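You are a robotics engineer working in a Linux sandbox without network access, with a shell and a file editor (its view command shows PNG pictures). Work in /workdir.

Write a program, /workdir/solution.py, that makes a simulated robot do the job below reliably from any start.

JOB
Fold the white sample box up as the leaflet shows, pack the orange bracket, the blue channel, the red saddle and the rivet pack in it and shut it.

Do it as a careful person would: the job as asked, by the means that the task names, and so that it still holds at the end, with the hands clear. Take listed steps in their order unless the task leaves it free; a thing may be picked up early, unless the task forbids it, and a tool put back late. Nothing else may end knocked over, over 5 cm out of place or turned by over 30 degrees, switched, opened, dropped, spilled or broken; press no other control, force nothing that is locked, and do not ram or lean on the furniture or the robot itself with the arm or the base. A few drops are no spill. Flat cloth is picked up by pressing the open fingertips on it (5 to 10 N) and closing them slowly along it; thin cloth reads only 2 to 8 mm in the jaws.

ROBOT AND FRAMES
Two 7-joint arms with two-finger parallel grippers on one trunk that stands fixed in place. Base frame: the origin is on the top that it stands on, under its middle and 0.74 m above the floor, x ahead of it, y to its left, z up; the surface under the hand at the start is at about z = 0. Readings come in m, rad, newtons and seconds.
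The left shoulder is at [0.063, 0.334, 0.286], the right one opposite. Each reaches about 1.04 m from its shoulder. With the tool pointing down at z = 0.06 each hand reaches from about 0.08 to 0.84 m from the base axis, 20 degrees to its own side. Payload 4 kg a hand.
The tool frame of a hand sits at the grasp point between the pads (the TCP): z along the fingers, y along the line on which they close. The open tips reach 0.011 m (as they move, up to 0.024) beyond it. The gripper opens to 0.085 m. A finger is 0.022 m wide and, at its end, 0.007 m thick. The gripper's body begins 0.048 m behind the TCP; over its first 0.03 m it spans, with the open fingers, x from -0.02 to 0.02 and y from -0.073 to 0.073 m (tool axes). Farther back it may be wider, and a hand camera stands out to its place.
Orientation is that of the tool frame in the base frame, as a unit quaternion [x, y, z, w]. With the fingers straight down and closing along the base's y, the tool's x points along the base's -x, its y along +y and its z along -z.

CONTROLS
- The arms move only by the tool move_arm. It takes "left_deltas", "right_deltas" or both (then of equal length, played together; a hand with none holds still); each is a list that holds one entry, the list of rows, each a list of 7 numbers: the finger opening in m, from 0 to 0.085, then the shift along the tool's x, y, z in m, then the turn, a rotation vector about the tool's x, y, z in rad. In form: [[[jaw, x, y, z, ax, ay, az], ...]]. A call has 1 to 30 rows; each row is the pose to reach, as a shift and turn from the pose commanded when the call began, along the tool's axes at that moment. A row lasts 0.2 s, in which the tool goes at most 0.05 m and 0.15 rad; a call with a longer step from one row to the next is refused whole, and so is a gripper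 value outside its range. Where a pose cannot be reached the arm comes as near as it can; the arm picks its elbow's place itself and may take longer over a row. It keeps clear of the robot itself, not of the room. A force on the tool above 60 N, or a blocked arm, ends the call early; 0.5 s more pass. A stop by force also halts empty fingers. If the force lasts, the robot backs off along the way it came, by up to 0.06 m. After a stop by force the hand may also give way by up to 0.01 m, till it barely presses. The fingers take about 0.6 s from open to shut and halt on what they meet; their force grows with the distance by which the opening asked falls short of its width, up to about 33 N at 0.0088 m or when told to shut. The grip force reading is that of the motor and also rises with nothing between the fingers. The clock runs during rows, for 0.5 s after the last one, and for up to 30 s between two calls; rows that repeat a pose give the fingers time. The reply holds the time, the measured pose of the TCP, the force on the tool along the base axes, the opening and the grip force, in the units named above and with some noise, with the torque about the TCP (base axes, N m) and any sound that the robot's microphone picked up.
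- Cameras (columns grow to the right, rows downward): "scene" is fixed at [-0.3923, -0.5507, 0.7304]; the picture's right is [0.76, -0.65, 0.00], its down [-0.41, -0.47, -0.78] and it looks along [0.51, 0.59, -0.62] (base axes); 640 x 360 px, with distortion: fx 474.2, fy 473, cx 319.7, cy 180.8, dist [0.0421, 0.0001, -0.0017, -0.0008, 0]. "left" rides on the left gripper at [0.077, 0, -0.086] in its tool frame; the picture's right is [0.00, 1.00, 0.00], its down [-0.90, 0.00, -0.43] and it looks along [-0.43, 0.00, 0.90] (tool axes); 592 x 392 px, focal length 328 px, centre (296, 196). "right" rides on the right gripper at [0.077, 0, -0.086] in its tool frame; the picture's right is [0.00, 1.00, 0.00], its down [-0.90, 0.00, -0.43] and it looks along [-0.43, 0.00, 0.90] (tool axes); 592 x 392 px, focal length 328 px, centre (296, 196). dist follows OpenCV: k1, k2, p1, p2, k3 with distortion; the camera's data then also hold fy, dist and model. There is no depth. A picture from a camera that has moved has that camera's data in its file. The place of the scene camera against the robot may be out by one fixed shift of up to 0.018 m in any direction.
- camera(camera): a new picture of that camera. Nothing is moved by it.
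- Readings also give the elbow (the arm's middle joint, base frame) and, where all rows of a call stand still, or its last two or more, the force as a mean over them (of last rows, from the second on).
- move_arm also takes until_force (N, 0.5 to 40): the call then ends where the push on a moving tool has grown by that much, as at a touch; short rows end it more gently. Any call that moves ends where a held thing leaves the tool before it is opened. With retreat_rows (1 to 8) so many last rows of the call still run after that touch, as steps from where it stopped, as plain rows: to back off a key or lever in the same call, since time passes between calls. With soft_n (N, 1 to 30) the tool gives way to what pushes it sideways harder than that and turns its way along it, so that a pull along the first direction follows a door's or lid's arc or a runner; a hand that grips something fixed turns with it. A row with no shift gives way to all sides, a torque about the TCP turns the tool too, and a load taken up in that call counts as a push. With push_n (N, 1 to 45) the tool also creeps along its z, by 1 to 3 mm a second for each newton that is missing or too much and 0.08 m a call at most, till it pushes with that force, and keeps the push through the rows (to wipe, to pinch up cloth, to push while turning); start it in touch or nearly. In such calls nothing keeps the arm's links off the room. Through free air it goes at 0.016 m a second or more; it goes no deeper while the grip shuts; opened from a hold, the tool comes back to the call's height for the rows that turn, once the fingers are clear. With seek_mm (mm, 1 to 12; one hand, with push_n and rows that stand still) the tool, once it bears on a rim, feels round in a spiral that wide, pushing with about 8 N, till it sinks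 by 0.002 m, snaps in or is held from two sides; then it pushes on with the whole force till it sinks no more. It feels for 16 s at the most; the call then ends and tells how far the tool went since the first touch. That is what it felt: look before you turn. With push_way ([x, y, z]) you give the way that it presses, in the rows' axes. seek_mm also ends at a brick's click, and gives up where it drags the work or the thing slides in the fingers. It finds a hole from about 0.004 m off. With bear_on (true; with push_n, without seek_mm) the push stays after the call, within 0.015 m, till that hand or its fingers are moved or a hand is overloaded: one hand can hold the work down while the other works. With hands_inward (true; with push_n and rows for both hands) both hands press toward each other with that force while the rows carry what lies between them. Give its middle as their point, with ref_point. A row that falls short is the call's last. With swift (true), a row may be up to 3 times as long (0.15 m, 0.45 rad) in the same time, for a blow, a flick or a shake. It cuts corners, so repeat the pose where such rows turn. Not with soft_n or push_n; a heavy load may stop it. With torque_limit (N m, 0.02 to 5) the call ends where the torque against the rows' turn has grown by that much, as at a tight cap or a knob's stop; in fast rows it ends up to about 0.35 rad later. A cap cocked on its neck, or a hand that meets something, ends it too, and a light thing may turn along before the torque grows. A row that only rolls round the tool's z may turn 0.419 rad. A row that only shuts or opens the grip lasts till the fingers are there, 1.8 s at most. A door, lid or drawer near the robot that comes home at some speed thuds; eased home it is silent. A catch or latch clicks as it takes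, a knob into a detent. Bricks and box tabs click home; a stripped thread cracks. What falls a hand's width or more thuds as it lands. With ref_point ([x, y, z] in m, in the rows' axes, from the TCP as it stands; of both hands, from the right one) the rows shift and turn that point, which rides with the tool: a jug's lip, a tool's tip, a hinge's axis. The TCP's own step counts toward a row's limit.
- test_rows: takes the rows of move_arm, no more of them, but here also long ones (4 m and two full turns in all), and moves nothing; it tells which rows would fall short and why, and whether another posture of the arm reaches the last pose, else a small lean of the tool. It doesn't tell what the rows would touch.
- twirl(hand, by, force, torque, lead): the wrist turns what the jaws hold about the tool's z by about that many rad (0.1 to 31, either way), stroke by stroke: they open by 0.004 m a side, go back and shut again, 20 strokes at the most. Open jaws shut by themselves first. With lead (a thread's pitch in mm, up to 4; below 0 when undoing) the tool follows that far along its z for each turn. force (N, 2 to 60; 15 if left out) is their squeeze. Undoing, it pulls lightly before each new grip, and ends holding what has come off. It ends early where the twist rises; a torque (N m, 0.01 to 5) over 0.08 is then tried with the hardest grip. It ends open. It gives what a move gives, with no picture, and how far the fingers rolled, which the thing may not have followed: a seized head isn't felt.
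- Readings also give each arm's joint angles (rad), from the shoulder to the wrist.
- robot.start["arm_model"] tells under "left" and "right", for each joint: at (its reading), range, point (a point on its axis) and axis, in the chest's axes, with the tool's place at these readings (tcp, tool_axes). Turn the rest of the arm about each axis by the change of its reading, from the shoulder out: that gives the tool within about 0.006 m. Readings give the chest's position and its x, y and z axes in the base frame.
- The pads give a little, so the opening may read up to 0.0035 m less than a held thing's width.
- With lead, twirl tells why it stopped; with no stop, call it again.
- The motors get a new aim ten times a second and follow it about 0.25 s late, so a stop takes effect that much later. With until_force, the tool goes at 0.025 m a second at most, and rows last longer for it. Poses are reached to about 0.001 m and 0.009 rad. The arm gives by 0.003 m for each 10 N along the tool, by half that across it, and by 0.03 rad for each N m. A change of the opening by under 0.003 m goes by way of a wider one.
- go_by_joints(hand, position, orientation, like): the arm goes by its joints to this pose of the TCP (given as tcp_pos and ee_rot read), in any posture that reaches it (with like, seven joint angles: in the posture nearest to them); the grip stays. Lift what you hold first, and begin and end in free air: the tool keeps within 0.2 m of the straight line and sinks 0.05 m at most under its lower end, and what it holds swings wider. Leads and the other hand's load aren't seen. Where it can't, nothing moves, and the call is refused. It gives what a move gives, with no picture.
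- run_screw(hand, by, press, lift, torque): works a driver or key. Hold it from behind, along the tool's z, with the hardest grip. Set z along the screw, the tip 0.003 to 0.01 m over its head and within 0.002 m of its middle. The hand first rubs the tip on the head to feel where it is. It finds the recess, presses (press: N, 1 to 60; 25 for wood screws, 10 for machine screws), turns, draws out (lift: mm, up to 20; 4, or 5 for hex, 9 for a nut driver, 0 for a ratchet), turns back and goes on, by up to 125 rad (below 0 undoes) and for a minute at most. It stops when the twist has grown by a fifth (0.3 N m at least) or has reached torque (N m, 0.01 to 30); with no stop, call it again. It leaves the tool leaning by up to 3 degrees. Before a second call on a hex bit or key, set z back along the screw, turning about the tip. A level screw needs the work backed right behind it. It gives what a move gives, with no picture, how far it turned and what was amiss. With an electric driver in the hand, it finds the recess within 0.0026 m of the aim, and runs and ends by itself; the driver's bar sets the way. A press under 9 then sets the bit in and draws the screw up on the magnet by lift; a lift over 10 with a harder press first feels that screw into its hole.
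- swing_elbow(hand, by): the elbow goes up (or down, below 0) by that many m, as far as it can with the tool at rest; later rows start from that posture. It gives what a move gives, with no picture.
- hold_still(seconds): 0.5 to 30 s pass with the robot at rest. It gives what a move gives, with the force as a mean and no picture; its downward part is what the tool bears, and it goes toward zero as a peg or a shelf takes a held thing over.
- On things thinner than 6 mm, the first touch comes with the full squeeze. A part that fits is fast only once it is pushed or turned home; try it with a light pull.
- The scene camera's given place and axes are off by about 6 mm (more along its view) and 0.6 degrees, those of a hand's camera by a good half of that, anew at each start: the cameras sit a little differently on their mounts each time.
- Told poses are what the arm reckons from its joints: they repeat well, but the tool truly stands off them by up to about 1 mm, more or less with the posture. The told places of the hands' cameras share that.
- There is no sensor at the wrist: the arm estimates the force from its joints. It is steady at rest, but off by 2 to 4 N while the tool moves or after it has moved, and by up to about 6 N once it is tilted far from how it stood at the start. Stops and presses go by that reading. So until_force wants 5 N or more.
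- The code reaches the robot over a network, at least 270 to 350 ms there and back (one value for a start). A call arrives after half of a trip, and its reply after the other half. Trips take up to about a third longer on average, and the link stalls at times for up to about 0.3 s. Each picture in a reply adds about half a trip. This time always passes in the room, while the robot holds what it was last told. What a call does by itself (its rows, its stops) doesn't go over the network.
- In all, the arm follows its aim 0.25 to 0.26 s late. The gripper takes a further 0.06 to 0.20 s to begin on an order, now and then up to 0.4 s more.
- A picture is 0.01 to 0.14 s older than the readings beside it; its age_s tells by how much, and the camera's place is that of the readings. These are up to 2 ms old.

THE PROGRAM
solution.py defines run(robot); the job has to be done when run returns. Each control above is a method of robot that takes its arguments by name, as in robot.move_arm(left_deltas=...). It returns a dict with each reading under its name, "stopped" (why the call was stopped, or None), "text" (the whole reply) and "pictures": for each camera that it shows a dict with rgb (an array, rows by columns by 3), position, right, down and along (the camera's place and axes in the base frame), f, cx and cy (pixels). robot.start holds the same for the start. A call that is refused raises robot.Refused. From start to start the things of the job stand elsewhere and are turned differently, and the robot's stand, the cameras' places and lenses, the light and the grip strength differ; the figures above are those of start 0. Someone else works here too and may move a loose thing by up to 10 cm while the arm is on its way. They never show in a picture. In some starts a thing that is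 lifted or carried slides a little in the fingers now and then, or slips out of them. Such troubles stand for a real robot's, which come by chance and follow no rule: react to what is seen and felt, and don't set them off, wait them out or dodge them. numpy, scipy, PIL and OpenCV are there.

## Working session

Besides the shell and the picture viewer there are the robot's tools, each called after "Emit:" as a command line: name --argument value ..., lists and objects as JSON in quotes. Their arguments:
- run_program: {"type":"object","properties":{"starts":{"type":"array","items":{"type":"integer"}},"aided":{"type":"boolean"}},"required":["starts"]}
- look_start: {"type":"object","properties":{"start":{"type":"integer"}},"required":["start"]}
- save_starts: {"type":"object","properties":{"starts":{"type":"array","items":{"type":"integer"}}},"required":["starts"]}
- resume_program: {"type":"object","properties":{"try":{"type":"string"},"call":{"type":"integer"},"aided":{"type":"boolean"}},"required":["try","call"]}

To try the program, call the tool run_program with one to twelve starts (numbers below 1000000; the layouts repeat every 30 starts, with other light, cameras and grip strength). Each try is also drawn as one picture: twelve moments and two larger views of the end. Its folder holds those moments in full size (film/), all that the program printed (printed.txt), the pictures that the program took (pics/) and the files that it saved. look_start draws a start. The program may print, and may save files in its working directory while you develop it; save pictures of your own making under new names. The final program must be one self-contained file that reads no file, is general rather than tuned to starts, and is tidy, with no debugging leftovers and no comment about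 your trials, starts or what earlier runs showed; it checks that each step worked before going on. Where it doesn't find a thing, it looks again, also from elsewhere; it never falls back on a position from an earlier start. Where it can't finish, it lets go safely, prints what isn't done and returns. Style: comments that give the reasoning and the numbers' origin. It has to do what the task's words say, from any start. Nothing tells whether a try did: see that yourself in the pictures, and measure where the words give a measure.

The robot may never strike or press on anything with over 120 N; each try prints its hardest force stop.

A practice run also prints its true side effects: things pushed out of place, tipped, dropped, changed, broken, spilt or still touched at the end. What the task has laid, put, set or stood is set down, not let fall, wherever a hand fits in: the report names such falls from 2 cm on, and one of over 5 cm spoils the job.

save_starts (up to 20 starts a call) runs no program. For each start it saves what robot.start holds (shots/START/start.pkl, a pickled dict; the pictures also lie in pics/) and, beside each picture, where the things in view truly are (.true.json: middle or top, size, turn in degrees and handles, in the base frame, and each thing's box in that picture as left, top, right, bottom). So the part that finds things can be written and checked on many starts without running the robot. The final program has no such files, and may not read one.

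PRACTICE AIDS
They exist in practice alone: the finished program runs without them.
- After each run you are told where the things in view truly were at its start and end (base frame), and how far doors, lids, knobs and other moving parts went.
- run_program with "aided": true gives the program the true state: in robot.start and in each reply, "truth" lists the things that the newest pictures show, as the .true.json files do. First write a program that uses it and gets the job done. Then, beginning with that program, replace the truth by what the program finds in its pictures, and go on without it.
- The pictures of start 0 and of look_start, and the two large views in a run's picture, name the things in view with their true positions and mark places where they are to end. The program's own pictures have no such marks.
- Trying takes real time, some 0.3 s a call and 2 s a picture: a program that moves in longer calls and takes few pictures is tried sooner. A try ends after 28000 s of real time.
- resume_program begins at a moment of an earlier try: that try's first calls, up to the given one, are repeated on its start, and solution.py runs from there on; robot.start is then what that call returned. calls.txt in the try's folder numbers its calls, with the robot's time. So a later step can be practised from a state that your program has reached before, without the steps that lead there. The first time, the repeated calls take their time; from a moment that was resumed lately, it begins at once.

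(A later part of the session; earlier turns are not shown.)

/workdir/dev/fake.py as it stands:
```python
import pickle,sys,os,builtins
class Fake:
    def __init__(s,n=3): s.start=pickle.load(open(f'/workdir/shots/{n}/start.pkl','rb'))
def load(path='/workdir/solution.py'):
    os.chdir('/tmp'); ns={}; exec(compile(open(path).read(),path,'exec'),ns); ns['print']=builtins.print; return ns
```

```bash
cd /workdir && cat dev/src/60_job.py
```

```text
# ---------------------------------------------------------------- the job

# Where the box is worked on, midway between the mast and the nearest that the leaflet stands:
# the tray with its front wall ahead, the lid lying to the left, and for packing with the lid ahead.
TRAY_PLACE, LID_PLACE, PACK_PLACE = on_table(0.21, 0, 180), on_table(0.23, -0.06, 90), on_table(0.25, 0, 0)
BACK_CREASE = PANELS["back wall"].crease
FRONT_CREASE = PANELS["front wall"].crease
FRONT = ("front wall", "wall top", "inner wall")


def placed(frame, stroke):
    return [(frame @ tool, jaw, pace) for tool, jaw, pace in stroke]


class Job(Bench):
    """The leaflet's steps."""

    home = station = TRAY_PLACE

    def settle(self, home):
        """Moves the box to the free place nearest to home."""
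        self.home, self.station = home, self.stations(home)[0]
        self.shift(self.station)

    def take_up(self, crease, works, helps, height=ABOVE, pairs=0.0):
        """Brings one hand above one of the works and the other above one of the helps, and gives the plan.

        Both are lists of strokes in a crease's frame, best first. Where the arms have too little
        room for them, the box is moved.
        """
        def plan_at(frame):
            return self.rig.plan_two(*(frame @ crease @ r for r in runs), liking)

        runs = [np.array([key_poses([row[0] for row in s], height) for s in strokes]) for strokes in (works, helps)]
        card = self.box.at(np.linalg.inv(crease)).balls()
        cramped = np.array([gap(moved(run[1], HAND_BALLS[1:]), card) < 0 for run in runs[1]])
        liking = np.linspace(0, -0.2, len(works))[:, None] + np.linspace(0, -0.1, len(helps)) - cramped + pairs
        for _ in range(5):
            if apart(self.box.frame, self.station) > 0.04:
                self.shift(self.station)
            plan = plan_at(self.box.frame)
            if plan.ease < 0.2:
                best = plan.ease + 0.15
                for frame in self.stations(self.home)[:40]:
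                    if best < 0.5 and (ease := plan_at(frame).ease) > best:
                        best, self.station = ease, frame
                self.shift(self.station)
                plan = plan_at(self.box.frame)
            if self.approach(plan, height):
                return plan
        raise Trouble("the box does not stay in its place")

    def stroke(self, hand, crease, stroke, **options):
        return self.rig.move(hand, placed(self.box.frame @ crease, stroke), **options)

    @contextlib.contextmanager
    def held(self, crease, works, holds, newtons=25, height=ABOVE):
        """One hand holds the box down while the other works; gives that hand and the number of its stroke."""
        plan = self.take_up(crease, works, holds, height)
        with attempt():
            self.rig.press(other(plan.hand), self.box.frame @ crease @ holds[plan.help][0][0], newtons)
        with attempt():
            yield plan.hand, plan.work
        self.rig.leave([plan.hand, other(plan.hand)], height)

    def lift_edge(self, hand, crease, axes, length, squeeze):
        """Raises a flat panel by friction on its edge, as the fingers are too blunt to get under it.

        The arm gives about 0.5 mm for each newton, so a squeeze of 6 mm makes 12 N. How far it
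        has given way also tells the edge's exact place.
        """
        self.stroke(hand, crease, [face(length + 6, 0, 6, axes, 2 * EASY), face(length + 5, 0, 1, axes, SLOW),
                                   face(length + 1, 0, 0.6, axes, SLOW), face(length, 0, -0.6, axes, SLOW),
                                   face(length - squeeze, 0, -0.4, axes, SLOW)])
        given = (self.rig.tool(hand) - self.rig.aim[hand])[:3, 3] @ (self.box.frame @ crease)[:3, 0] / MM
        radius = length - squeeze + np.clip(given - squeeze, -4, 4)
        self.stroke(hand, crease, [face(radius * cosd(a), 0, radius * sind(a) - 0.4, axes)
                                   for a in np.linspace(0, 53, int(radius / 3.7) + 2)]
                    + [face(length + 6, 0, 18, axes, EASY)])

    def raise_panel(self, name, length, over, least, holds, squeeze=6.0, newtons=25, height=ABOVE):
        """Folds a panel up from the table until it stays at the least angle or more."""
        crease = PANELS[name].crease
        moving = [n for n in PANELS if name in (n, PANELS[n].parent)]
        for _ in range(5):
            self.rock(self.box.angles["back wall"])
            works = [fold_up(axes, length, over) for axes in EDGE_AXES]
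            with self.held(crease, works, holds, newtons, height) as (hand, k):
                if self.box.angles[name] < 15:
                    self.lift_edge(hand, crease, EDGE_AXES[k], length, squeeze)
                self.stroke(hand, crease, works[k])
            # Folding a side that far presses its ears on the card beneath, which bends them back.
            self.see_box([{n: angle if n == name else -17 * (angle > 60) for n in moving}
                          for angle in range(0, 112, 3)], moving)
            if self.box.angles[name] >= least:
                return
            if self.box.angles[name] < 15:
                squeeze, newtons = squeeze + 0.7, newtons + 3
            elif self.box.angles[name] > 60:
                over += 4
        raise Trouble(f"the {name} does not stay up")

    def raise_sides(self):
        for name in SIDES.values():
            self.raise_panel(name, WALL, 151, 79, holding(-110))

    def turn_ears_in(self):
        options = [(way, np.array(lean)) for lean in ((0, 0), (0, -9), (0, 9), (-6, -9), (-6, 9))
                   for way in (0, 180, 30, -30, 150, 210)]
        for (s, end), name in EARS.items():
            side = SIDES[s]
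            for over in (159, 162, 164, 165):
                works = [fold_ear(*option, -s * end, min(self.box.angles[name] - 20, 40), over) for option in options]
                with self.held(PANELS[side].crease, works, holding(-120, (0, 25, -25))) as (hand, k):
                    self.stroke(hand, PANELS[side].crease, works[k])
                self.see_box([{name: angle, side: self.box.angles[side]} for angle in range(-20, 120, 3)], [name])
                if self.box.angles[name] > 78:
                    break
            else:
                raise Trouble(f"the {name} does not stay in")

    def see_front(self, walls, inners):
        """The wall top's crease bends less than the inner wall's: hardly at first, then by 0.43 of it."""
        self.see_box([dict(zip(FRONT, (wall, np.interp(inner, (0, 40, 64, 110), (0, 4, 27, 47)), inner)))
                      for wall in walls for inner in inners], FRONT)

    def raise_front_wall(self):
        length = WALL + ROLL_TOP + INNER
        works = [[face(length + 6, 0, 15, axes)]
                 + [face(length * cosd(a) - 2, 0, length * sind(a) - 11, axes) for a in range(20, 61, 10)]
                 + [face(19, 0, 69, axes)] + [face(0, 0, 72, axes)] * DWELL + [face(70, 0, 60, axes, EASY)]
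                 for axes in EDGE_AXES]
        for squeeze in (5.8, 6.4, 7, 5.2):
            with self.held(FRONT_CREASE, works, holding(-98), height=0.11) as (hand, k):
                if self.box.angles["front wall"] < 15:
                    self.lift_edge(hand, FRONT_CREASE, EDGE_AXES[k], length, squeeze)
                self.stroke(hand, FRONT_CREASE, works[k])
            self.see_front(range(0, 70, 2), range(0, 50, 8))
            if self.box.angles["front wall"] > 33:
                return
        raise Trouble("the front wall does not stay up")

    def roll_front_wall(self):
        for _ in range(8):
            if self.box.angles["inner wall"] < 25:
                works = [crimp(way, self.box.angles["front wall"]) for way in (90, -90)]
                with self.held(FRONT_CREASE, works, holding(-98), height=0.11) as (hand, k):
                    self.stroke(hand, FRONT_CREASE, works[k])
            elif self.lock_front_wall():
                self.box = self.box.folded(dict.fromkeys([*FRONT, *SIDES.values(), *EARS.values()], 89.5))
                self.see_box()
                return
            self.see_front(range(20, 95, 3), range(0, 120, 5))
        raise Trouble("the inner wall's tabs do not lock")

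    def lock_front_wall(self):
        """Rolls the inner wall in and presses its tabs into their slots; tells whether both clicked."""
        def edge():
            place = np.linalg.inv(self.box.frame @ FRONT_CREASE) @ self.box.places["inner wall"]
            return apply(place, MM * np.array([-DEPTH / 2 - WALL - ROLL_TOP - INNER, 0, HALF]))[::2] / MM

        rig, clicks = self.rig, self.rig.clicks
        options = [(way, aside) for aside in (0, 6, -6) for way in (0, 180)]
        works = [roll_in(*option, edge()) for option in options]
        with self.held(FRONT_CREASE, works, holding(-102, leans=(30, 38)), 28, 0.11) as (hand, k):
            self.stroke(hand, FRONT_CREASE, roll_in(*options[k], edge()))
            helper, way = other(hand), options[k][0]
            side = np.sign(rig.arms[helper].shoulder @ (self.box.frame @ FRONT_CREASE)[:3, 1])
            # The rolling hand keeps the wall in and takes over the holding, to its own side.
            axes = hand_axes(way, (0, -6 * side))
            self.stroke(hand, FRONT_CREASE, [tip(-25, -20 * side, 7, axes), tip(-24, -20 * side, -3, axes, SLOW)])
            rig.leave([helper], 0.13)
            pinches = [hand_axes(camera * side, (0, lean * side)) for lean in (24, 16) for camera in (90, -90)]
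            frame = self.box.frame @ FRONT_CREASE
            runs = np.array([key_poses([frame @ middle(-6, 60 * side, 15, a, 36)[0]], 0.12) for a in pinches])
            ease, q, balls = rig.rate(helper, runs)
            room = gap(balls, rig.arms[hand].balls(rig.joints(hand))).min(1)
            k = np.minimum(ease, room / AMPLE).argmax()
            rig.jump(helper, runs[k, 0], q[k, 0])
            self.stroke(helper, FRONT_CREASE, [(hover(middle(-6, 60 * side, 15, pinches[k], 36)[0], 0.06), 0.036, EASY)]
                        + [middle(x, 60 * side, 15, pinches[k], jaw) for x, jaw in [(-6, 36), (-5, 20), (-4, 12)] + [(-3.5, 7)] * 4])
            # Pinched shut, the double wall has its tabs over the slots; they go in at about 40 N.
            self.stroke(hand, FRONT_CREASE, [tip(-27, -20 * side, 12, axes), tip(-30, -22 * side, 53, axes, EASY),
                                             tip(-10, -22 * side, 53, axes), tip(-10, -22 * side, 40, axes)])
            for z in (27, 24, 21, 19):
                if rig.force(hand)[2] < 44:
                    self.stroke(hand, FRONT_CREASE, [tip(-10, -22 * side, z, axes, SLOW)])
            rig.leave([hand], 0.11)
        return rig.clicks >= clicks + 2

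    def raise_back_wall(self):
        """Folds the back crease by lifting the tray, which leaves the lid on the table for the next step."""
        works = [tip_up(axes) for axes in EDGE_AXES]
        crease = PANELS["base"].crease
        for _ in range(4):
            with self.held(crease, works, holding(-24, leans=(35, 42), asides=(0, -25, 25)), height=0.14) as (hand, k):
                self.stroke(hand, crease, works[k])
            self.see_box([{"base": tilt * up, "back wall": tilt} for up in (0, 1) for tilt in range(0, 66, 2)], PANELS)
            if self.box.angles["back wall"] > 35:
                return
        raise Trouble("the back wall does not stay up")

    def rock(self, tilt):
        """Rocks the box about its back crease, on to its lid or, with no tilt, on to its base."""
        name, u = ("lid", 150) if tilt > 20 else ("wall top", -101.5)
        for _ in range(6):
            if abs(self.box.angles["base"] - tilt) < 10:
                return
            boxes = [self.box.at(np.eye(4)).folded({"base": t}) for t in np.linspace(self.box.angles["base"], tilt, 9)]
            points = [apply(box.places[name], MM * np.array([u, 0, HALF])) / MM + 3 * UP for box in boxes]
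            works = [[tip(*p, hand_axes(way), EASY) for p in [points[0] + 12 * UP, *points]] for way in (0, 180, 90, -90)]
            plan = self.rig.plan_one(self.box.frame @ [key_poses([row[0] for row in s], 0.15) for s in works])
            if self.approach(plan, 0.15):
                with attempt():
                    self.stroke(plan.hand, np.eye(4), works[plan.work])
                self.rig.leave([plan.hand], 0.16)
                self.see_box([{"base": tilt}, {"base": self.box.angles["base"]}], PANELS)
        raise Trouble("the box does not rock over")

    def turn_wings_and_flap_in(self):
        """The flap is left springy: its rubbing on the inner wall is what keeps the lid shut."""
        for name in WINGS.values():
            self.raise_panel(name, WING, 145, 81, holding(-110), height=0.14)
        holds = [[tip(-55, 42 * s, CARD, hand_axes(way * s, (lean, aside * s)))]
                 for lean, aside in ((-10, 30), (-15, 35)) for s in (1, -1) for way in (90, 120, 60)]
        self.raise_panel("flap", FLAP, 92, 36, holds, 7.5, 34, 0.14)
        self.rock(0)

    def pack(self):
        for _ in range(24):
            loose = [name for name in PARTS if not self.inside(name)]
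            if not loose:
                return
            if apart(self.box.frame, self.station) > 0.04:
                self.shift(self.station)
            name = loose[0]
            slot = self.box.frame @ pose((0.004, PARTS[name].slot, CARD * MM))
            if not self.move_part(name, [slot, slot @ turn(UP, 180)], 0.052):
                # No grip suits both ends of the way, so the part is first turned as it is to lie.
                if not self.set_aside(name, self.swept([self.box.frame]), self.parts[name][:3, 3] * [0, 0.8, 0] + [0.3, 0, 0],
                                      heading(slot) + np.array([0, 180, 45, -45, 135, -135])):
                    raise Trouble(f"the hands cannot get at the {name}")
            self.see_box()
        raise Trouble("the parts do not stay in the box")

    def shut_lid(self):
        rig = self.rig
        lids = [(way, aside) for aside in (10, -10, 0) for way in (0, 15, -15)]
        flaps = [(180, aside) for aside in (10, -10, 0)]
        for _ in range(4):
            angles = self.box.angles
            swings = [swing_lid(*option, angles["back wall"], angles["lid"]) for option in lids]
            bends = [bend_flap(*option, angles["flap"]) for option in flaps]
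            holds = [tip(-122, 0, WALL + 2, hand_axes(way, (-14, aside))) for way, aside in flaps]
            plan = self.take_up(BACK_CREASE, [[s[0], s[-1]] + [lid_finger(90, lid, *option) for lid in (60, 68, 84)]
                                              for s, option in zip(swings, lids)],
                                [[hold, hold, s[1], s[-2], s[-1]] for hold, s in zip(holds, bends)], 0.17)
            hand, helper, lid = plan.hand, other(plan.hand), lids[plan.work]
            with attempt():
                rig.press(helper, self.box.frame @ BACK_CREASE @ holds[plan.help][0], 18)
                self.stroke(hand, BACK_CREASE, swings[plan.work])
                self.probe("swung")
                self.stroke(helper, BACK_CREASE, [(raised(holds[plan.help][0], 0.008), 0, EASY), bends[plan.help][0]])
                self.stroke(hand, BACK_CREASE, [lid_finger(90, 61, *lid, 1.5, SLOW)])
                self.probe("60")
                self.stroke(helper, BACK_CREASE, bends[plan.help])
                self.probe("bent")
                self.stroke(hand, BACK_CREASE, [lid_finger(90, 72, *lid, 3, SLOW), lid_finger(90, 82, *lid, 5, SLOW)])
                self.probe("82")
                axes = hand_axes(180, (-6, flaps[plan.help][1]))
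                self.stroke(helper, BACK_CREASE, [tip(-130, 0, 48, axes), tip(-128, 0, 70, axes, EASY)])
                self.probe("off")
                self.stroke(hand, BACK_CREASE, [lid_finger(90, 90, *lid, 3, SLOW)])
                self.probe("90")
            rig.leave([helper, hand], 0.17)
            self.see_box([{"back wall": back, "lid": lid, "flap": flap} for back in range(42, 95, 6)
                          for lid in range(0, 97, 6) for flap in ((90,) if lid > 80 else (46, 62))], ("back wall", "lid", "flap", *WINGS.values()))
            if min(self.box.angles["back wall"], self.box.angles["lid"]) > 84:
                return
        raise Trouble("the lid does not stay shut")
```

```bash
cd /workdir && cat dev/src/20_arm.py | head -140; cat dev/t_full.py dev/dbg.py dev/build.sh dev/last.sh; cat v/vis.py v/show.py
```

```text
# ---------------------------------------------------------------- the robot's body

OPEN = 0.085


def tip_length(jaw):
    """How far the fingertips reach beyond the TCP.

    They ride on parallel links of 57.5 mm, which gives the stated 0.011 m open and 0.024 m shut.
    """
    return np.sqrt(0.0575 ** 2 - (jaw / 2 - 0.0055) ** 2) - 0.033


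def beads(a, b, radius, count):
    """A rod as a row of balls (x, y, z, radius)."""
    return np.column_stack([np.linspace(a, b, count), np.full(count, radius)])


# The hand, in the tool frame, and the camera mast between the arms, as
# balls; both are measured from side views.
HAND_BALLS = MM * np.vstack([
    [[0, 0, 8, 16], [0, 0, -20, 22], [0, 45, -55, 24], [0, -45, -55, 24], [0, 0, -70, 26],
     [82, 0, -97, 22], [-40, 0, -100, 22], [55, 22, -152, 30], [55, -22, -152, 30]],
    beads((0, 0, -125), (0, 0, -265), 39, 5)])
MAST_BALLS = MM * np.vstack([
    [[5, 0, 30, 50], [52, 14, 108, 24], [52, -14, 108, 24]],
    beads((5, 0, 118), (-140, 0, 720), 22, 16), [[-120, 0, 840, 80]]])


def gap(a, b):
    """The least distance between two sets of balls; leading axes are broadcast."""
    a, b = a.astype(np.float32), b.astype(np.float32)
    square = ((a[..., :3] ** 2).sum(-1)[..., None] + (b[..., :3] ** 2).sum(-1)[..., None, :]
              - 2 * a[..., :3] @ np.swapaxes(b[..., :3], -1, -2))
    return (np.sqrt(np.abs(square)) - a[..., 3, None] - b[..., None, :, 3]).min((-1, -2), initial=1)


def finger_corners(jaw=0.0):
    """The corners of both fingers' ends in the tool frame: the pads and their thicker backing."""
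    return np.array([[x, side * (jaw / 2 + y), tip_length(jaw) - back] for x in (-0.011, 0.011) for side in (-1, 1)
                     for y, back in ((0.0065, 0), (0.012, 0.006))])


def finger_balls(jaw):
    """The fingers and their links more finely than in HAND_BALLS, for work between things."""
    rows = ((0.005, 0.005, 0.006), (0.005, 0.007, 0.022), (0.012, 0.012, 0.044), (0.012, 0.024, 0.048))
    return np.array([[x * i, (jaw / 2 + y) * j, tip_length(jaw) - back, 0.007]
                     for x, y, back in rows for i in (-1, 1) for j in (-1, 1)])


def hand_axes(camera_way, lean=(0, 0)):
    """Tool axes, pointing down: the camera faces camera_way, then the wrist leans toward x and y (degrees)."""
    upright = turn(UP, camera_way)[:3, :3] * [1, -1, -1]
    return Rotation.from_rotvec(np.radians([-lean[1], lean[0], 0])).as_matrix() @ upright


def tip_at(place, axes, jaw=0.0):
    """The tool pose with the fingertips' middle over a place and their lowest corner at its height."""
    offset = axes[:, 2] * tip_length(jaw)
    offset[2] = (finger_corners(jaw) @ axes[2]).min()
    return pose(place - offset, axes)


def hover(tool, height):
    """The tool drawn back along its fingers until their tips are at a height."""
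    return tool @ pose(UP * max(0, height + 0.03 - tool[2, 3]) / tool[2, 2])


def viewpoint(target, axes, distance):
    """The tool pose whose camera has a target in the middle of what it sees above the gripper."""
    return pose(target - axes @ ([0.077, 0, -0.086] + distance * np.array([-sind(14), 0, cosd(14)])), axes)


class Arm:
    """One arm as shoulder, elbow and wrist. The links' side offsets of about 0.01 m are left out."""

    SWIVELS = np.array([-40, -20, 0, 20, 40])      # degrees of elbow swing from straight up
    MOUNT = np.array([-1, -1, 1])                  # the hand sits on the last joint by half a turn

    def __init__(self, model, chest):
        points = np.array(model["point"]) + chest
        self.low, self.high = np.array(model["range"]).T
        self.low[[1, 5]] = 0       # a straight shoulder or wrist is singular, so count it as an end
        self.shoulder = np.array([*points[0, :2], points[1, 2]])
        self.upper = np.linalg.norm(points[3] - points[1])
        self.fore = np.linalg.norm(points[5] - points[3])
        self.hand = np.linalg.norm(np.array(model["tcp"]) + chest - points[5])
        # The joints are z-y-z-y-z-y-z; the rolling ones count the other way on the right arm.
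        side = -np.sign(model["axis"][0][2])
        self.signs = np.array([-side, 1, side, 1, side, 1, side])
        self.foot = beads((*self.shoulder[:2], 0.04), self.shoulder, 0.052, 6)

    def postures(self, tools):
        """Joint angles for each swivel (first axis) and pose (second axis)."""
        swivels = np.radians(np.repeat(self.SWIVELS, len(tools)))[:, None]
        tools = np.tile(tools, (len(self.SWIVELS), 1, 1))
        line = tools[:, :3, 3] - self.hand * tools[:, :3, 2] - self.shoulder
        bend = ((line ** 2).sum(1) - self.upper ** 2 - self.fore ** 2) / (2 * self.upper * self.fore)
        bend, line = np.arccos(np.clip(bend, -1, 1))[:, None], unit(line)
        hinge = Rotation.from_rotvec(line * swivels).apply(unit(np.cross(UP, line)))
        rise = np.arctan2(self.fore * np.sin(bend), self.upper + self.fore * np.cos(bend))
        upper = Rotation.from_rotvec(-hinge * rise).apply(line)
        shoulder = Rotation.from_matrix(np.stack([np.cross(hinge, upper), hinge, upper], 2))
        wrist = (shoulder * Rotation.from_euler("Y", bend)).inv() * Rotation.from_matrix(tools[:, :3, :3] * self.MOUNT)
        q = np.hstack([shoulder.as_euler("ZYZ"), bend, wrist.as_euler("ZYZ")]) * self.signs
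        return q.reshape(len(self.SWIVELS), -1, 7)

    def leeway(self, q):
        """How far the joint nearest to one of its ends is from it, in rad.

        The elbow counts fourfold: its angle is fixed by the pose, so it does not wander.
        """
        return (np.minimum(q - self.low, self.high - q) * [1, 2, 1, 4, 1, 1, 1]).min(-1)

    def chain(self, q):
        """The elbows, the wrists and the tool axes of a list of postures."""
        angles = np.reshape(q, (-1, 7)) * self.signs
        upper = Rotation.from_euler("ZYZ", angles[:, :3])
        fore = upper * Rotation.from_euler("Y", angles[:, 3:4])
        axes = (fore * Rotation.from_euler("ZYZ", angles[:, 4:])).as_matrix() * self.MOUNT
        elbow = self.shoulder + upper.apply(UP * self.upper)
        return elbow, elbow + fore.apply(UP * self.fore), axes

    def tool(self, q):
        _, (wrist,), (axes,) = self.chain(q)
        return pose(wrist + self.hand * axes[:, 2], axes)

    def balls(self, q):
        """The hand and the links as balls, for any array of postures."""
        elbow, wrist, axes = self.chain(q)
        hand = wrist[:, None] + (HAND_BALLS[:, :3] + UP * self.hand) @ axes.transpose(0, 2, 1)
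        links = np.vstack([np.linspace(wrist, elbow, 6), np.linspace(elbow, self.shoulder, 7)[1:]])
        places = np.concatenate([hand, links.transpose(1, 0, 2)], 1)
        radii = np.broadcast_to(np.r_[HAND_BALLS[:, 3], np.full(12, 0.052)], places.shape[:2])
        return np.dstack([places, radii]).reshape(*np.shape(q)[:-1], -1, 4)


def steps(B):
    def first():
        B.survey(); S=B.stations(TRAY_PLACE)[0]
        B.clear_way(B.route(S)+[S@MIDDLE@turn(UP,a)@np.linalg.inv(MIDDLE) for a in range(0,360,15)])
    return [('SURVEY',first),('PUSH',lambda:B.settle(TRAY_PLACE)),('SIDES',B.raise_sides),('EARS',B.turn_ears_in),('FRONT',B.raise_front_wall),('ROLL',B.roll_front_wall),
     ('C1',lambda:B.settle(LID_PLACE)),('BACK',B.raise_back_wall),('WINGS',B.turn_wings_and_flap_in),('C2',lambda:B.settle(PACK_PLACE)),('PACK',B.pack),('C3',lambda:B.settle(LID_PLACE)),('SHUT',B.shut_lid)]
def go(robot,a='SURVEY',b='SHUT'):
    B=Job(robot)
    if a!='SURVEY': restore(B)
    watch(B,robot); S=steps(B); N=[s[0] for s in S]
    for n,f in S[N.index(a):N.index(b)+1]: print(n); f()
    print('END'); return B
def test(robot): go(robot)
# ---- dev only
import json,pickle,time as _time
_log=open('log.txt','w')
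def print(*a):
    a=[x.replace(', ',',') if isinstance(x,str) else x for x in a]
    _log.write(' '.join(str(np.round(x,4).tolist()) if isinstance(x,np.ndarray) else (f'{x:.4g}' if isinstance(x,float) else str(x)) for x in a)+'\n'); _log.flush()
SH={'left side':'LS','right side':'RS','left front ear':'LF','right front ear':'RF','left back ear':'LB','right back ear':'RB','front wall':'FW','wall top':'WT','inner wall':'IW','back wall':'BW','lid':'LID','lid flap':'FL','left lid wing':'LW','right lid wing':'RW'}
TRUTH={}
class Spy:
    def __init__(s,r): s.r=r; s.start=r.start; s.Refused=r.Refused; s.n=0; s.pics=[]; s.last=None; s.lastmove=0
    def __getattr__(s,name):
        def f(**kw):
            s.n+=1
            r=getattr(s.r,name)(**kw)
            if name=='camera':
                s.pics.append((s.n,kw['camera'],r['pictures'][kw['camera']],r.get('truth'),getattr(s,'last',None)))
                if s.n==s.lastmove+1: TRUTH.clear()
                for t in r.get('truth') or []: TRUTH[t['name']]=t
            elif name!='test_rows':
                s.lastmove=s.n
                s.last={k:v for k,v in r.items() if k not in('pictures','text','truth')}
                ex=[l for l in r['text'].split('\n') if not l.startswith(('left_','right_','chest','time','stops so far')) and 'joints allow' not in l]
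                if name=='go_by_joints':
                    d=np.abs(np.array(kw['like'])-r[kw['hand']+'_joint angles']).max()
                    if d>0.3: print('   POSTURE',kw['hand'],np.round(kw['like'],2),r[kw['hand']+'_joint angles'])
                if ex: print(f'   [{s.n+BASE[0]} {name}]',' / '.join(ex)[:400])
            return r
        return f
def state(robot,tag='',cams=('scene',)):
    T={}
    for cam in cams:
        r=robot.camera(camera=cam); T.update({t['name']:t for t in r['truth']})
    b=T.get('white sample box',{})
    print(f'#{robot.n}',tag,'|',','.join(str(round(x*1000)) for x in b.get('centre',[])),b.get('yaw'),b.get('tilt'),' '.join(f"{v}={T['white sample box '+k]['now']:.0f}" for k,v in SH.items() if 'white sample box '+k in T and abs(T['white sample box '+k]['now'])>0.9))
    return T
def rep(g,tag,hands=HANDS):
    print('  ',tag,*[f"{h[0]} e={((g.tool(h)-g.aim[h])[:3,3]*1000).round(1).tolist()} F={g.force(h).tolist()} w={g.width(h)}" for h in hands])
def run(robot):
    robot=Spy(robot)
    if 'arm_model' not in robot.start: robot.start['arm_model']=ARM_MODEL
    for t in robot.start.get('truth') or []: TRUTH[t['name']]=t
    try: test(robot)
    except Exception:
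        import traceback; print(''.join(l for l in traceback.format_exc().splitlines(True) if l.strip(' ~^\n') and not l.startswith('    '))[-500:])
    finally: pickle.dump(robot.pics,open('pics.pkl','wb'))
ARM_MODEL={'left': {'at': [0.62308, 0.49323, -0.02653, 1.39015, 0.01326, 1.25873, 2.49111], 'range': [[-3.05433, 3.05433], [-2.19911, 2.19911], [-3.05433, 3.05433], [0.03491, 2.53073], [-3.05433, 3.05433], [-2.04204, 2.04204], [-3.05433, 3.05433]], 'point': [[0.06, 0.33, -0.1283], [0.0631, 0.3344, 0.0], [0.1477, 0.2814, 0.1853], [0.2248, 0.2182, 0.3707], [0.3788, 0.093, 0.3068], [0.4589, 0.0318, 0.2742], [0.4587, 0.0317, 0.1068]], 'axis': [[0.0, 0.0, -1.0], [0.5836, 0.812, 0.0], [0.3844, -0.2763, 0.8808], [0.6024, 0.7981, -0.0126], [0.7572, -0.5764, -0.3072], [0.6057, 0.7957, 0.0001], [-0.0001, 0.0003, -1.0]], 'slides': [False, False, False, False, False, False, False], 'tcp': [0.4587, 0.0317, -0.0353], 'tool_axes': [[-1.0, 0.0002, 0.0001], [0.0002, 1.0, 0.0003], [-0.0001, 0.0003, -1.0]]}, 'right': {'at': [-0.88244, 0.7477, -1.61111, 1.72892, 0.75136, 1.48248, 2.31588], 'range': [[-3.05433, 3.05433], [-2.19911, 2.19911], [-3.05433, 3.05433], [0.03491, 2.53073], [-3.05433, 3.05433], [-2.04204, 2.04204], [-3.05433, 3.05433]], 'point': [[0.06, -0.33, -0.1283], [0.0558, -0.3334, 0.0], [0.1418, -0.4479, 0.1543], [0.2295, -0.555, 0.3129], [0.3671, -0.3989, 0.2988], [0.4386, -0.3213, 0.2894], [0.4385, -0.3213, 0.1219]], 'axis': [[0.0, 0.0, 1.0], [0.7723, 0.6353, 0.0], [-0.432, 0.5251, -0.7332], [-0.4965, 0.5402, 0.6794], [-0.6754, -0.7321, 0.0885], [-0.735, 0.6781, -0.0007], [-0.0003, 0.0007, 1.0]], 'slides': [False, False, False, False, False, False, False], 'tcp': [0.4385, -0.3214, -0.0201], 'tool_axes': [[-1.0, 0.0, -0.0003], [0.0, 1.0, -0.0007], [0.0003, -0.0007, -1.0]]}}
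PIVOTS={'':('centre',0,0),' back wall':('pivot',59,0),' front wall':('pivot',-59,0),' left side':('pivot',0,96.5),' right side':('pivot',0,-96.5)}
def true_box(T):
    A=[];B=[]
    for k,(f,u,v) in PIVOTS.items():
        if 'white sample box'+k in T: A.append([u/1000,v/1000]); B.append(T['white sample box'+k][f][:2])
    A=np.array(A);B=np.array(B); a,b=A-A.mean(0),B-B.mean(0)
    t=np.degrees(np.arctan2((a[:,0]*b[:,1]-a[:,1]*b[:,0]).sum(),(a*b).sum())) if len(A)>2 else T['white sample box']['yaw']+90
    F=on_table(0,0,t); F[:2,3]=B.mean(0)-F[:2,:2]@A.mean(0); return F
def xyh(F): return ','.join(f'{v:.0f}' for v in (F[0,3]*1000,F[1,3]*1000,heading(F)))
AB={n:SH[n.replace('flap','lid flap').replace(' wing',' lid wing')] for n in PANELS if n!='base'}
TN={n:'white sample box '+n.replace('flap','lid flap').replace(' wing',' lid wing') for n in AB}
SHARE=[0]; _fit=fit_box
def fit_box(*a,**k):
    r=_fit(*a,**k); r[0].share=r[1]; return r
def box_error(box):
    A=[];Q=[]
    for n in ('back wall','front wall','left side','right side'):
        if TN[n] in TRUTH and 'pivot' in TRUTH[TN[n]]: A.append(apply(box.places['base'],PANELS[n].crease[:3,3]+UP*HALF*MM)); Q.append(TRUTH[TN[n]]['pivot'])
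    if len(A)<2: return ''
    A=np.array(A)[:,:2];Q=np.array(Q)[:,:2]; a,b=Q-Q.mean(0),A-A.mean(0); e=(A-Q).mean(0)@box.frame[:2,:2]*1000
    return f"e{e[0]:+.1f}{e[1]:+.1f}{np.degrees(np.arctan2((a[:,0]*b[:,1]-a[:,1]*b[:,0]).sum(),(a*b).sum())):+.1f}"
_dij=dijkstra
def dijkstra(*a,**k):
    r=_dij(*a,**k)
    if r[0][0]>28: print(f'   TRAVEL cost {r[0][0]:.0f}')
    return r
STATES={}; SHOWN={}
def watch(B,robot):
    def tag(): return f"#{robot.n+BASE[0]} t{B.rig.now['time']:.0f}"
    def hook(obj,name,after):
        f=getattr(obj,name)
        def g(*a,**k):
            r=f(*a,**k); after(r,*a); return r
        setattr(obj,name,g)
    def save():
        STATES[robot.n+BASE[0]]=dict(frame=B.box.frame,angles=dict(B.box.angles),station=B.station,home=B.home,parts=dict(B.parts),mounts=dict(B.rig.mounts),aim=dict(B.rig.aim),jaw=dict(B.rig.jaw),call=robot.lastmove+BASE[0])
        pickle.dump((STATES,B.ground.__dict__),open('states.pkl','wb'))
    def boxlog(r,*a):
        out=[]
        for n,s in AB.items():
            v=(round(B.box.angles[n]),round(TRUTH.get(TN[n],{}).get('now',SHOWN.get(n,(0,0))[1])))
            if max(abs(np.subtract(v,SHOWN.get(n,(0,0)))))>1: out.append(f'{s}={v[0]}/{v[1]}'); SHOWN[n]=v
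        print(tag(),'box' if r is not False else 'BOX SOUGHT',xyh(B.box.frame),f's{B.box.share:.2f}'+(f" tilt{B.box.angles['base']:.0f}" if abs(B.box.angles['base'])>1 else ''),box_error(B.box),*out); save()
    def partlog(r,name,*a):
        F=B.parts[name]; t=TRUTH.get(name)
        print(tag(),name[:3] if r else name[:3]+' SOUGHT',xyh(F),f"e{((F[:2,3]-t['centre'][:2])*1000).round().astype(int).tolist()} {wrap(heading(F)-t['yaw']-90*('red' in name),360 if 'or' in name else 180):.0f} {'TILT %d'%t['tilt'] if t['tilt'] else ''}" if t else ''); save()
    hook(B,'see_box',boxlog); hook(B,'survey',boxlog); hook(B,'see_part',partlog); B.boxlog=boxlog
    hook(B.rig,'press',lambda r,h,t,n:abs(B.rig.force(h)[2]-n)>6 and print('   press',h[0],n,B.rig.force(h)))
    hook(B,'holds',lambda r,h,w:r or print('   holds',r,w,B.rig.width(h)))
    def probe(t):
        T={}
        for c in HANDS: T.update({x['name']:x for x in robot.camera(camera=c).get('truth') or []})
        R=B.box.frame[:3,:3]; c=T.get('white sample box')
        print(f'  ({robot.lastmove+BASE[0]})',t,*[f"{AB[n]}={T[TN[n]]['now']:.0f}" for n in PROBE if TN[n] in T],c and (apply(np.linalg.inv(B.box.frame),c['centre'])*1000).round(),*[f"{h[0]} e{((B.rig.tool(h)-B.rig.aim[h])[:3,3]@R*1000).round(1).tolist()} F{(B.rig.force(h)@R).round().astype(int).tolist()}" for h in HANDS])
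    B.probe=probe
    _p=B.rig.travel
    def travel(goals,floor):
        p=next((p for p in PLANS[::-1] if p.goals is goals),None)
        if p and p.ease<0.6: print(f'   plan {p.hand[0]} ease {p.ease:.2f} w{p.work} h{p.help}')
        _p(goals,floor)
    B.rig.travel=travel
    for n in ('plan_one','plan_two'): hook(B.rig,n,lambda r,*a:PLANS.append(r))
PROBE=['back wall','lid','flap','left wing','right wing']; PLANS=[]; BASE=[0]
#!/bin/bash
cd /workdir; cat dev/src/*.py > dev/lib.py
if [ -n "$1" ]; then cat dev/lib.py dev/dbg.py "$@" > solution.py; else cp dev/lib.py solution.py; fi
python3 -m py_compile solution.py
#!/bin/bash
date; n=$(ls /workdir/runs | tail -1 | cut -d_ -f1); for d in /workdir/runs/${n}_*; do echo "== $(basename $d)"; if [ -n "$1" ]; then grep -E "$1" $d/log.txt; else cat $d/log.txt; fi; done
import sys; sys.path.insert(0,'/workdir/dev')
from off import *
def cases(run,lo=0):
    S,G=pickle.load(open(f'/workdir/runs/{run}/states.pkl','rb')); P=pickle.load(open(f'/workdir/runs/{run}/pics.pkl','rb')); D={x[0]:x for x in P}
    A=dict.fromkeys(PANELS,0.)
    for x in P:
        T={t['name']:t for t in x[3]}
        for k in TN:
            if TN[k] in T: A[k]=T[TN[k]]['now']
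        n=x[0]
        if n in S and n-1 in D and n>=lo: yield n,[mkview(D[k],S[n]['mounts']) for k in (n-1,n)],Box(S[n]['frame'],dict(A))
def setwhite(v,k,sig=0.6,c=10):
    rgb=cv2.GaussianBlur(np.float32(v.rgb/np.array([1.04,1,.93])),(0,0),sig)
    v.white=np.log(rgb[...,2]+10)*k[0]+k[1]*np.log((rgb[...,2]+c)/(rgb[...,0]+c))
if __name__=='__main__':
    C=[c for r,lo,hi in (('060_start3',60,200),('060_start12',125,290),('060_start15',185,210)) for c in cases(r,lo) if c[0]<hi]
    for k in ((1,0),(0.7,0.7),(0.5,1),(0.25,1.2),(0,1.5)):
        out=[]
        for n,V,box in C:
            for v in V: setwhite(v,k,c=3)
            t=time.time(); out.append(fit_box(V,box)[1])
        print(k,np.round(out,2).min(),np.mean(out).round(3),time.time()-t)
    n,V,box=C[-1]; ims=[]
    for k in ((1,0),(0.5,1),(0,1.5)):
        for v in (V[1],C[17][1][0]):
            setwhite(v,k,c=3); ims.append(cv2.cvtColor(np.uint8(np.clip((v.white-np.percentile(v.white,90))*130+230,0,255)),cv2.COLOR_GRAY2BGR)[:300])
    sheet(ims,2,1.3)
import sys; sys.path.insert(0,'/workdir/dev')
from off import *
# usage: show.py RUN log# ...  (two pictures before each log number with the fitted box)
run=sys.argv[1]; S,G=pickle.load(open(f'/workdir/runs/{run}/states.pkl','rb')); ims=[]
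base=int(os.environ.get('BASE',0))
for n in map(int,sys.argv[2:]):
    s=S[n]; box=Box(s['frame'],s['angles'])
    ims+=[draw(v,box) for v in views_of(run,(n-1-base,n-base),s['mounts'])]
sheet(ims,2,float(os.environ.get('K',0.75)))
```

```bash
cd /workdir && cat dev/off.py dev/resume.py; cat runs/062_start0/log.txt | tail -50
```

```text
# offline helpers
import sys,pickle,glob,json,time,os
sys.path.insert(0,'/workdir/dev')
src=''.join(open(f).read() for f in sorted(glob.glob('/workdir/dev/src/*.py'))); open('/workdir/dev/lib.py','w').write(src)
from lib import *
from fake import Fake
TN={n:'white sample box '+n.replace('flap','lid flap').replace(' wing',' lid wing') for n in PANELS if n!='base'}
BP=json.load(open('/workdir/dev/boxposes.json'))
def mkview(x,mounts,g=Rig(Fake(3))):
    g.now=x[4]; h=x[1]
    balls=np.vstack([MAST_BALLS,g.arms[other(h)].balls(g.joints(other(h))),g.arms[h].balls(g.joints(h))[len(HAND_BALLS):]]+[a.foot for a in g.arms.values()])
    v=View(h,x[2],mounts,g.tool(h),g.width(h),balls); v.rgb=x[2]['rgb']; v.truth={t['name']:t for t in x[3] or []}; v.n=x[0]; return v
def views_of(run,want=None,mounts=None):
    mounts=mounts if mounts is not None else {h:np.zeros(6) for h in HANDS}
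    return [mkview(x,mounts) for x in pickle.load(open(f'/workdir/runs/{run}/pics.pkl','rb')) if x[1]!='scene' and x[4] and (want is None or x[0] in want)]
def draw(v,box=None,k=2):
    im=cv2.resize((v.rgb[:,:,::-1]*(0.55+0.45*v.clear[...,None])).astype(np.uint8),None,fx=k,fy=k,interpolation=cv2.INTER_CUBIC)
    if box:
        i,f,p,a=rims(v,box); off=9*(rim_falls([v],box,PANELS)<FAINT)
        for q,o in zip(p,off): cv2.circle(im,tuple(int(t) for t in (q+.5)*k),1,(0,255,0) if abs(o)<2 else (0,0,255),-1)
    cv2.putText(im,str(v.n),(5,25),0,.8,(0,255,255),2); return im
def sheet(ims,n=2,scale=1):
    ims=list(ims)
    while len(ims)%n: ims.append(ims[0]*0)
    cv2.imwrite('/workdir/v/a.png',cv2.resize(np.vstack([np.hstack(ims[i:i+n]) for i in range(0,len(ims),n)]),None,fx=scale,fy=scale,interpolation=cv2.INTER_AREA))
def xyh(F): return [round(float(v),1) for v in (F[0,3]*1000,F[1,3]*1000,heading(F))]
# usage: resume.py RUN CALLNO(log #) -> writes dev/state.py with the Bench state; prints the call to resume from
import sys,pickle,zlib,base64,numpy as np
S,G=pickle.load(open(f'/workdir/runs/{sys.argv[1]}/states.pkl','rb')); s=S[int(sys.argv[2])]
G={k:(v if k=='balls' else np.uint8(np.minimum(v*1000,255).round())) for k,v in G.items()}
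open('/workdir/dev/state.py','w').write(f'''
import zlib,base64
def restore(B):
    s,G=pickle.loads(zlib.decompress(base64.b64decode("{base64.b64encode(zlib.compress(pickle.dumps((s,G)))).decode()}")))
    B.box=Box(s['frame'],s['angles']); B.parts=s['parts']; B.station=s.get('station',TRAY_PLACE); B.home=s.get('home',TRAY_PLACE); B.rig.mounts.update(s['mounts']); B.rig.aim=s['aim']; B.rig.jaw=s['jaw']
    B.ground=Ground.__new__(Ground); B.ground.__dict__.update({{k:v if k=='balls' else v/1000 for k,v in G.items()}}); B.rig.room=B.ground.balls; BASE[0]=s['call']
''')
print('resume call',s['call'])
#136 t394 box 142,1,-139 s0.96 e-1.2+0.6+0.1
#141 t406 box 152,23,-153 s0.97 e-1.0-0.1+0.1
#145 t425 box 152,23,-153 s1.00 e-0.7+0.2+0.0
#150 t435 box 199,-1,-175 s0.96 e-0.4+0.1-0.2
#154 t448 box 199,-1,-175 s0.95 e+0.1-0.5-0.2
#159 t455 box 211,-4,-179 s0.95 e-0.4-0.7-0.3
SIDES
#163 t466 box 212,-5,-180 s0.97 e-0.8-0.1-0.3
#173 t494 box 211,-4,-180 s0.91 e-0.8+0.2-0.2 LS=84/84 LB=-18/-18 LF=-17/-18
#177 t505 box 211,-3,-180 s0.90 e-0.3-0.7-0.2
#187 t533 box 210,-5,-180 s0.89 e-0.4-1.0-0.1 RS=83/83 RB=-14/-14 RF=-14/-14
EARS
   plan r ease 0.35 w26 h51
#191 t541 box 211,-5,-180 s0.88 e-1.0-0.2-0.1
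#200 t566 box 211,-4,-179 s0.89 e-0.4-0.2+0.0 LB=89/89
#204 t575 box 212,-4,-179 s0.87 e-0.7-0.3-0.0
#213 t600 box 212,-4,-179 s0.92 e-0.9-0.6-0.2 LF=90/89
   plan l ease 0.46 w21 h48
#217 t608 box 211,-4,-180 s0.92 e-0.4-0.5-0.2
#226 t633 box 211,-5,-179 s0.91 e-0.6-0.2-0.2 RB=90/90
#231 t650 box 211,-5,-179 s0.94 e-0.7+0.2-0.2
#240 t675 box 211,-5,-179 s0.94 e-1.3+0.1-0.1 RF=89/88
FRONT
#245 t692 box 211,-4,-179 s0.96 e-1.2-0.7-0.2
#255 t721 box 210,-5,-179 s0.84 e-1.1-1.0-0.2 FW=36/45 WT=2/1 IW=19/1
ROLL
   plan r ease 0.57 w0 h20
#261 t743 box 211,-6,-179 s0.91 e-1.4+0.4-0.2
#269 t769 box 211,-6,-180 s0.72 e-1.1+0.6-0.2 FW=22/45 WT=38/5 IW=182/29
   plan r ease 0.29 w0 h20
#283 t824 BOX SOUGHT 210,-6,-180 s0.83 e+0.5+0.6-0.1
   plan r ease 0.22 w0 h5
#296 t876 BOX SOUGHT 210,-6,-180 s0.84 e+0.5+0.6-0.1
   plan r ease 0.22 w0 h5
#309 t927 BOX SOUGHT 210,-6,-180 s0.84 e+0.3+0.6-0.1
   plan r ease 0.22 w0 h5
#322 t978 BOX SOUGHT 210,-6,-180 s0.84 e+0.6+0.5-0.1
   plan r ease 0.22 w0 h5
#335 t1030 BOX SOUGHT 210,-6,-180 s0.83 e+0.3+0.4-0.1
t call last):
  File "solution.py",line 1716,in run
  File "solution.py",line 1796,in test
  File "solution.py",line 1794,in go
  File "solution.py",line 1541,in roll_front_wall
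  File "solution.py",line 1557,in lock_front_wall
  File "solution.py",line 1451,in held
  File "solution.py",line 1443,in take_up
<run_path>.Trouble: the box does not stay in its place
```

```bash
cd /workdir && K=0.8 python3 v/show.py 062_start0 255 269
```

```text
(no output)
```

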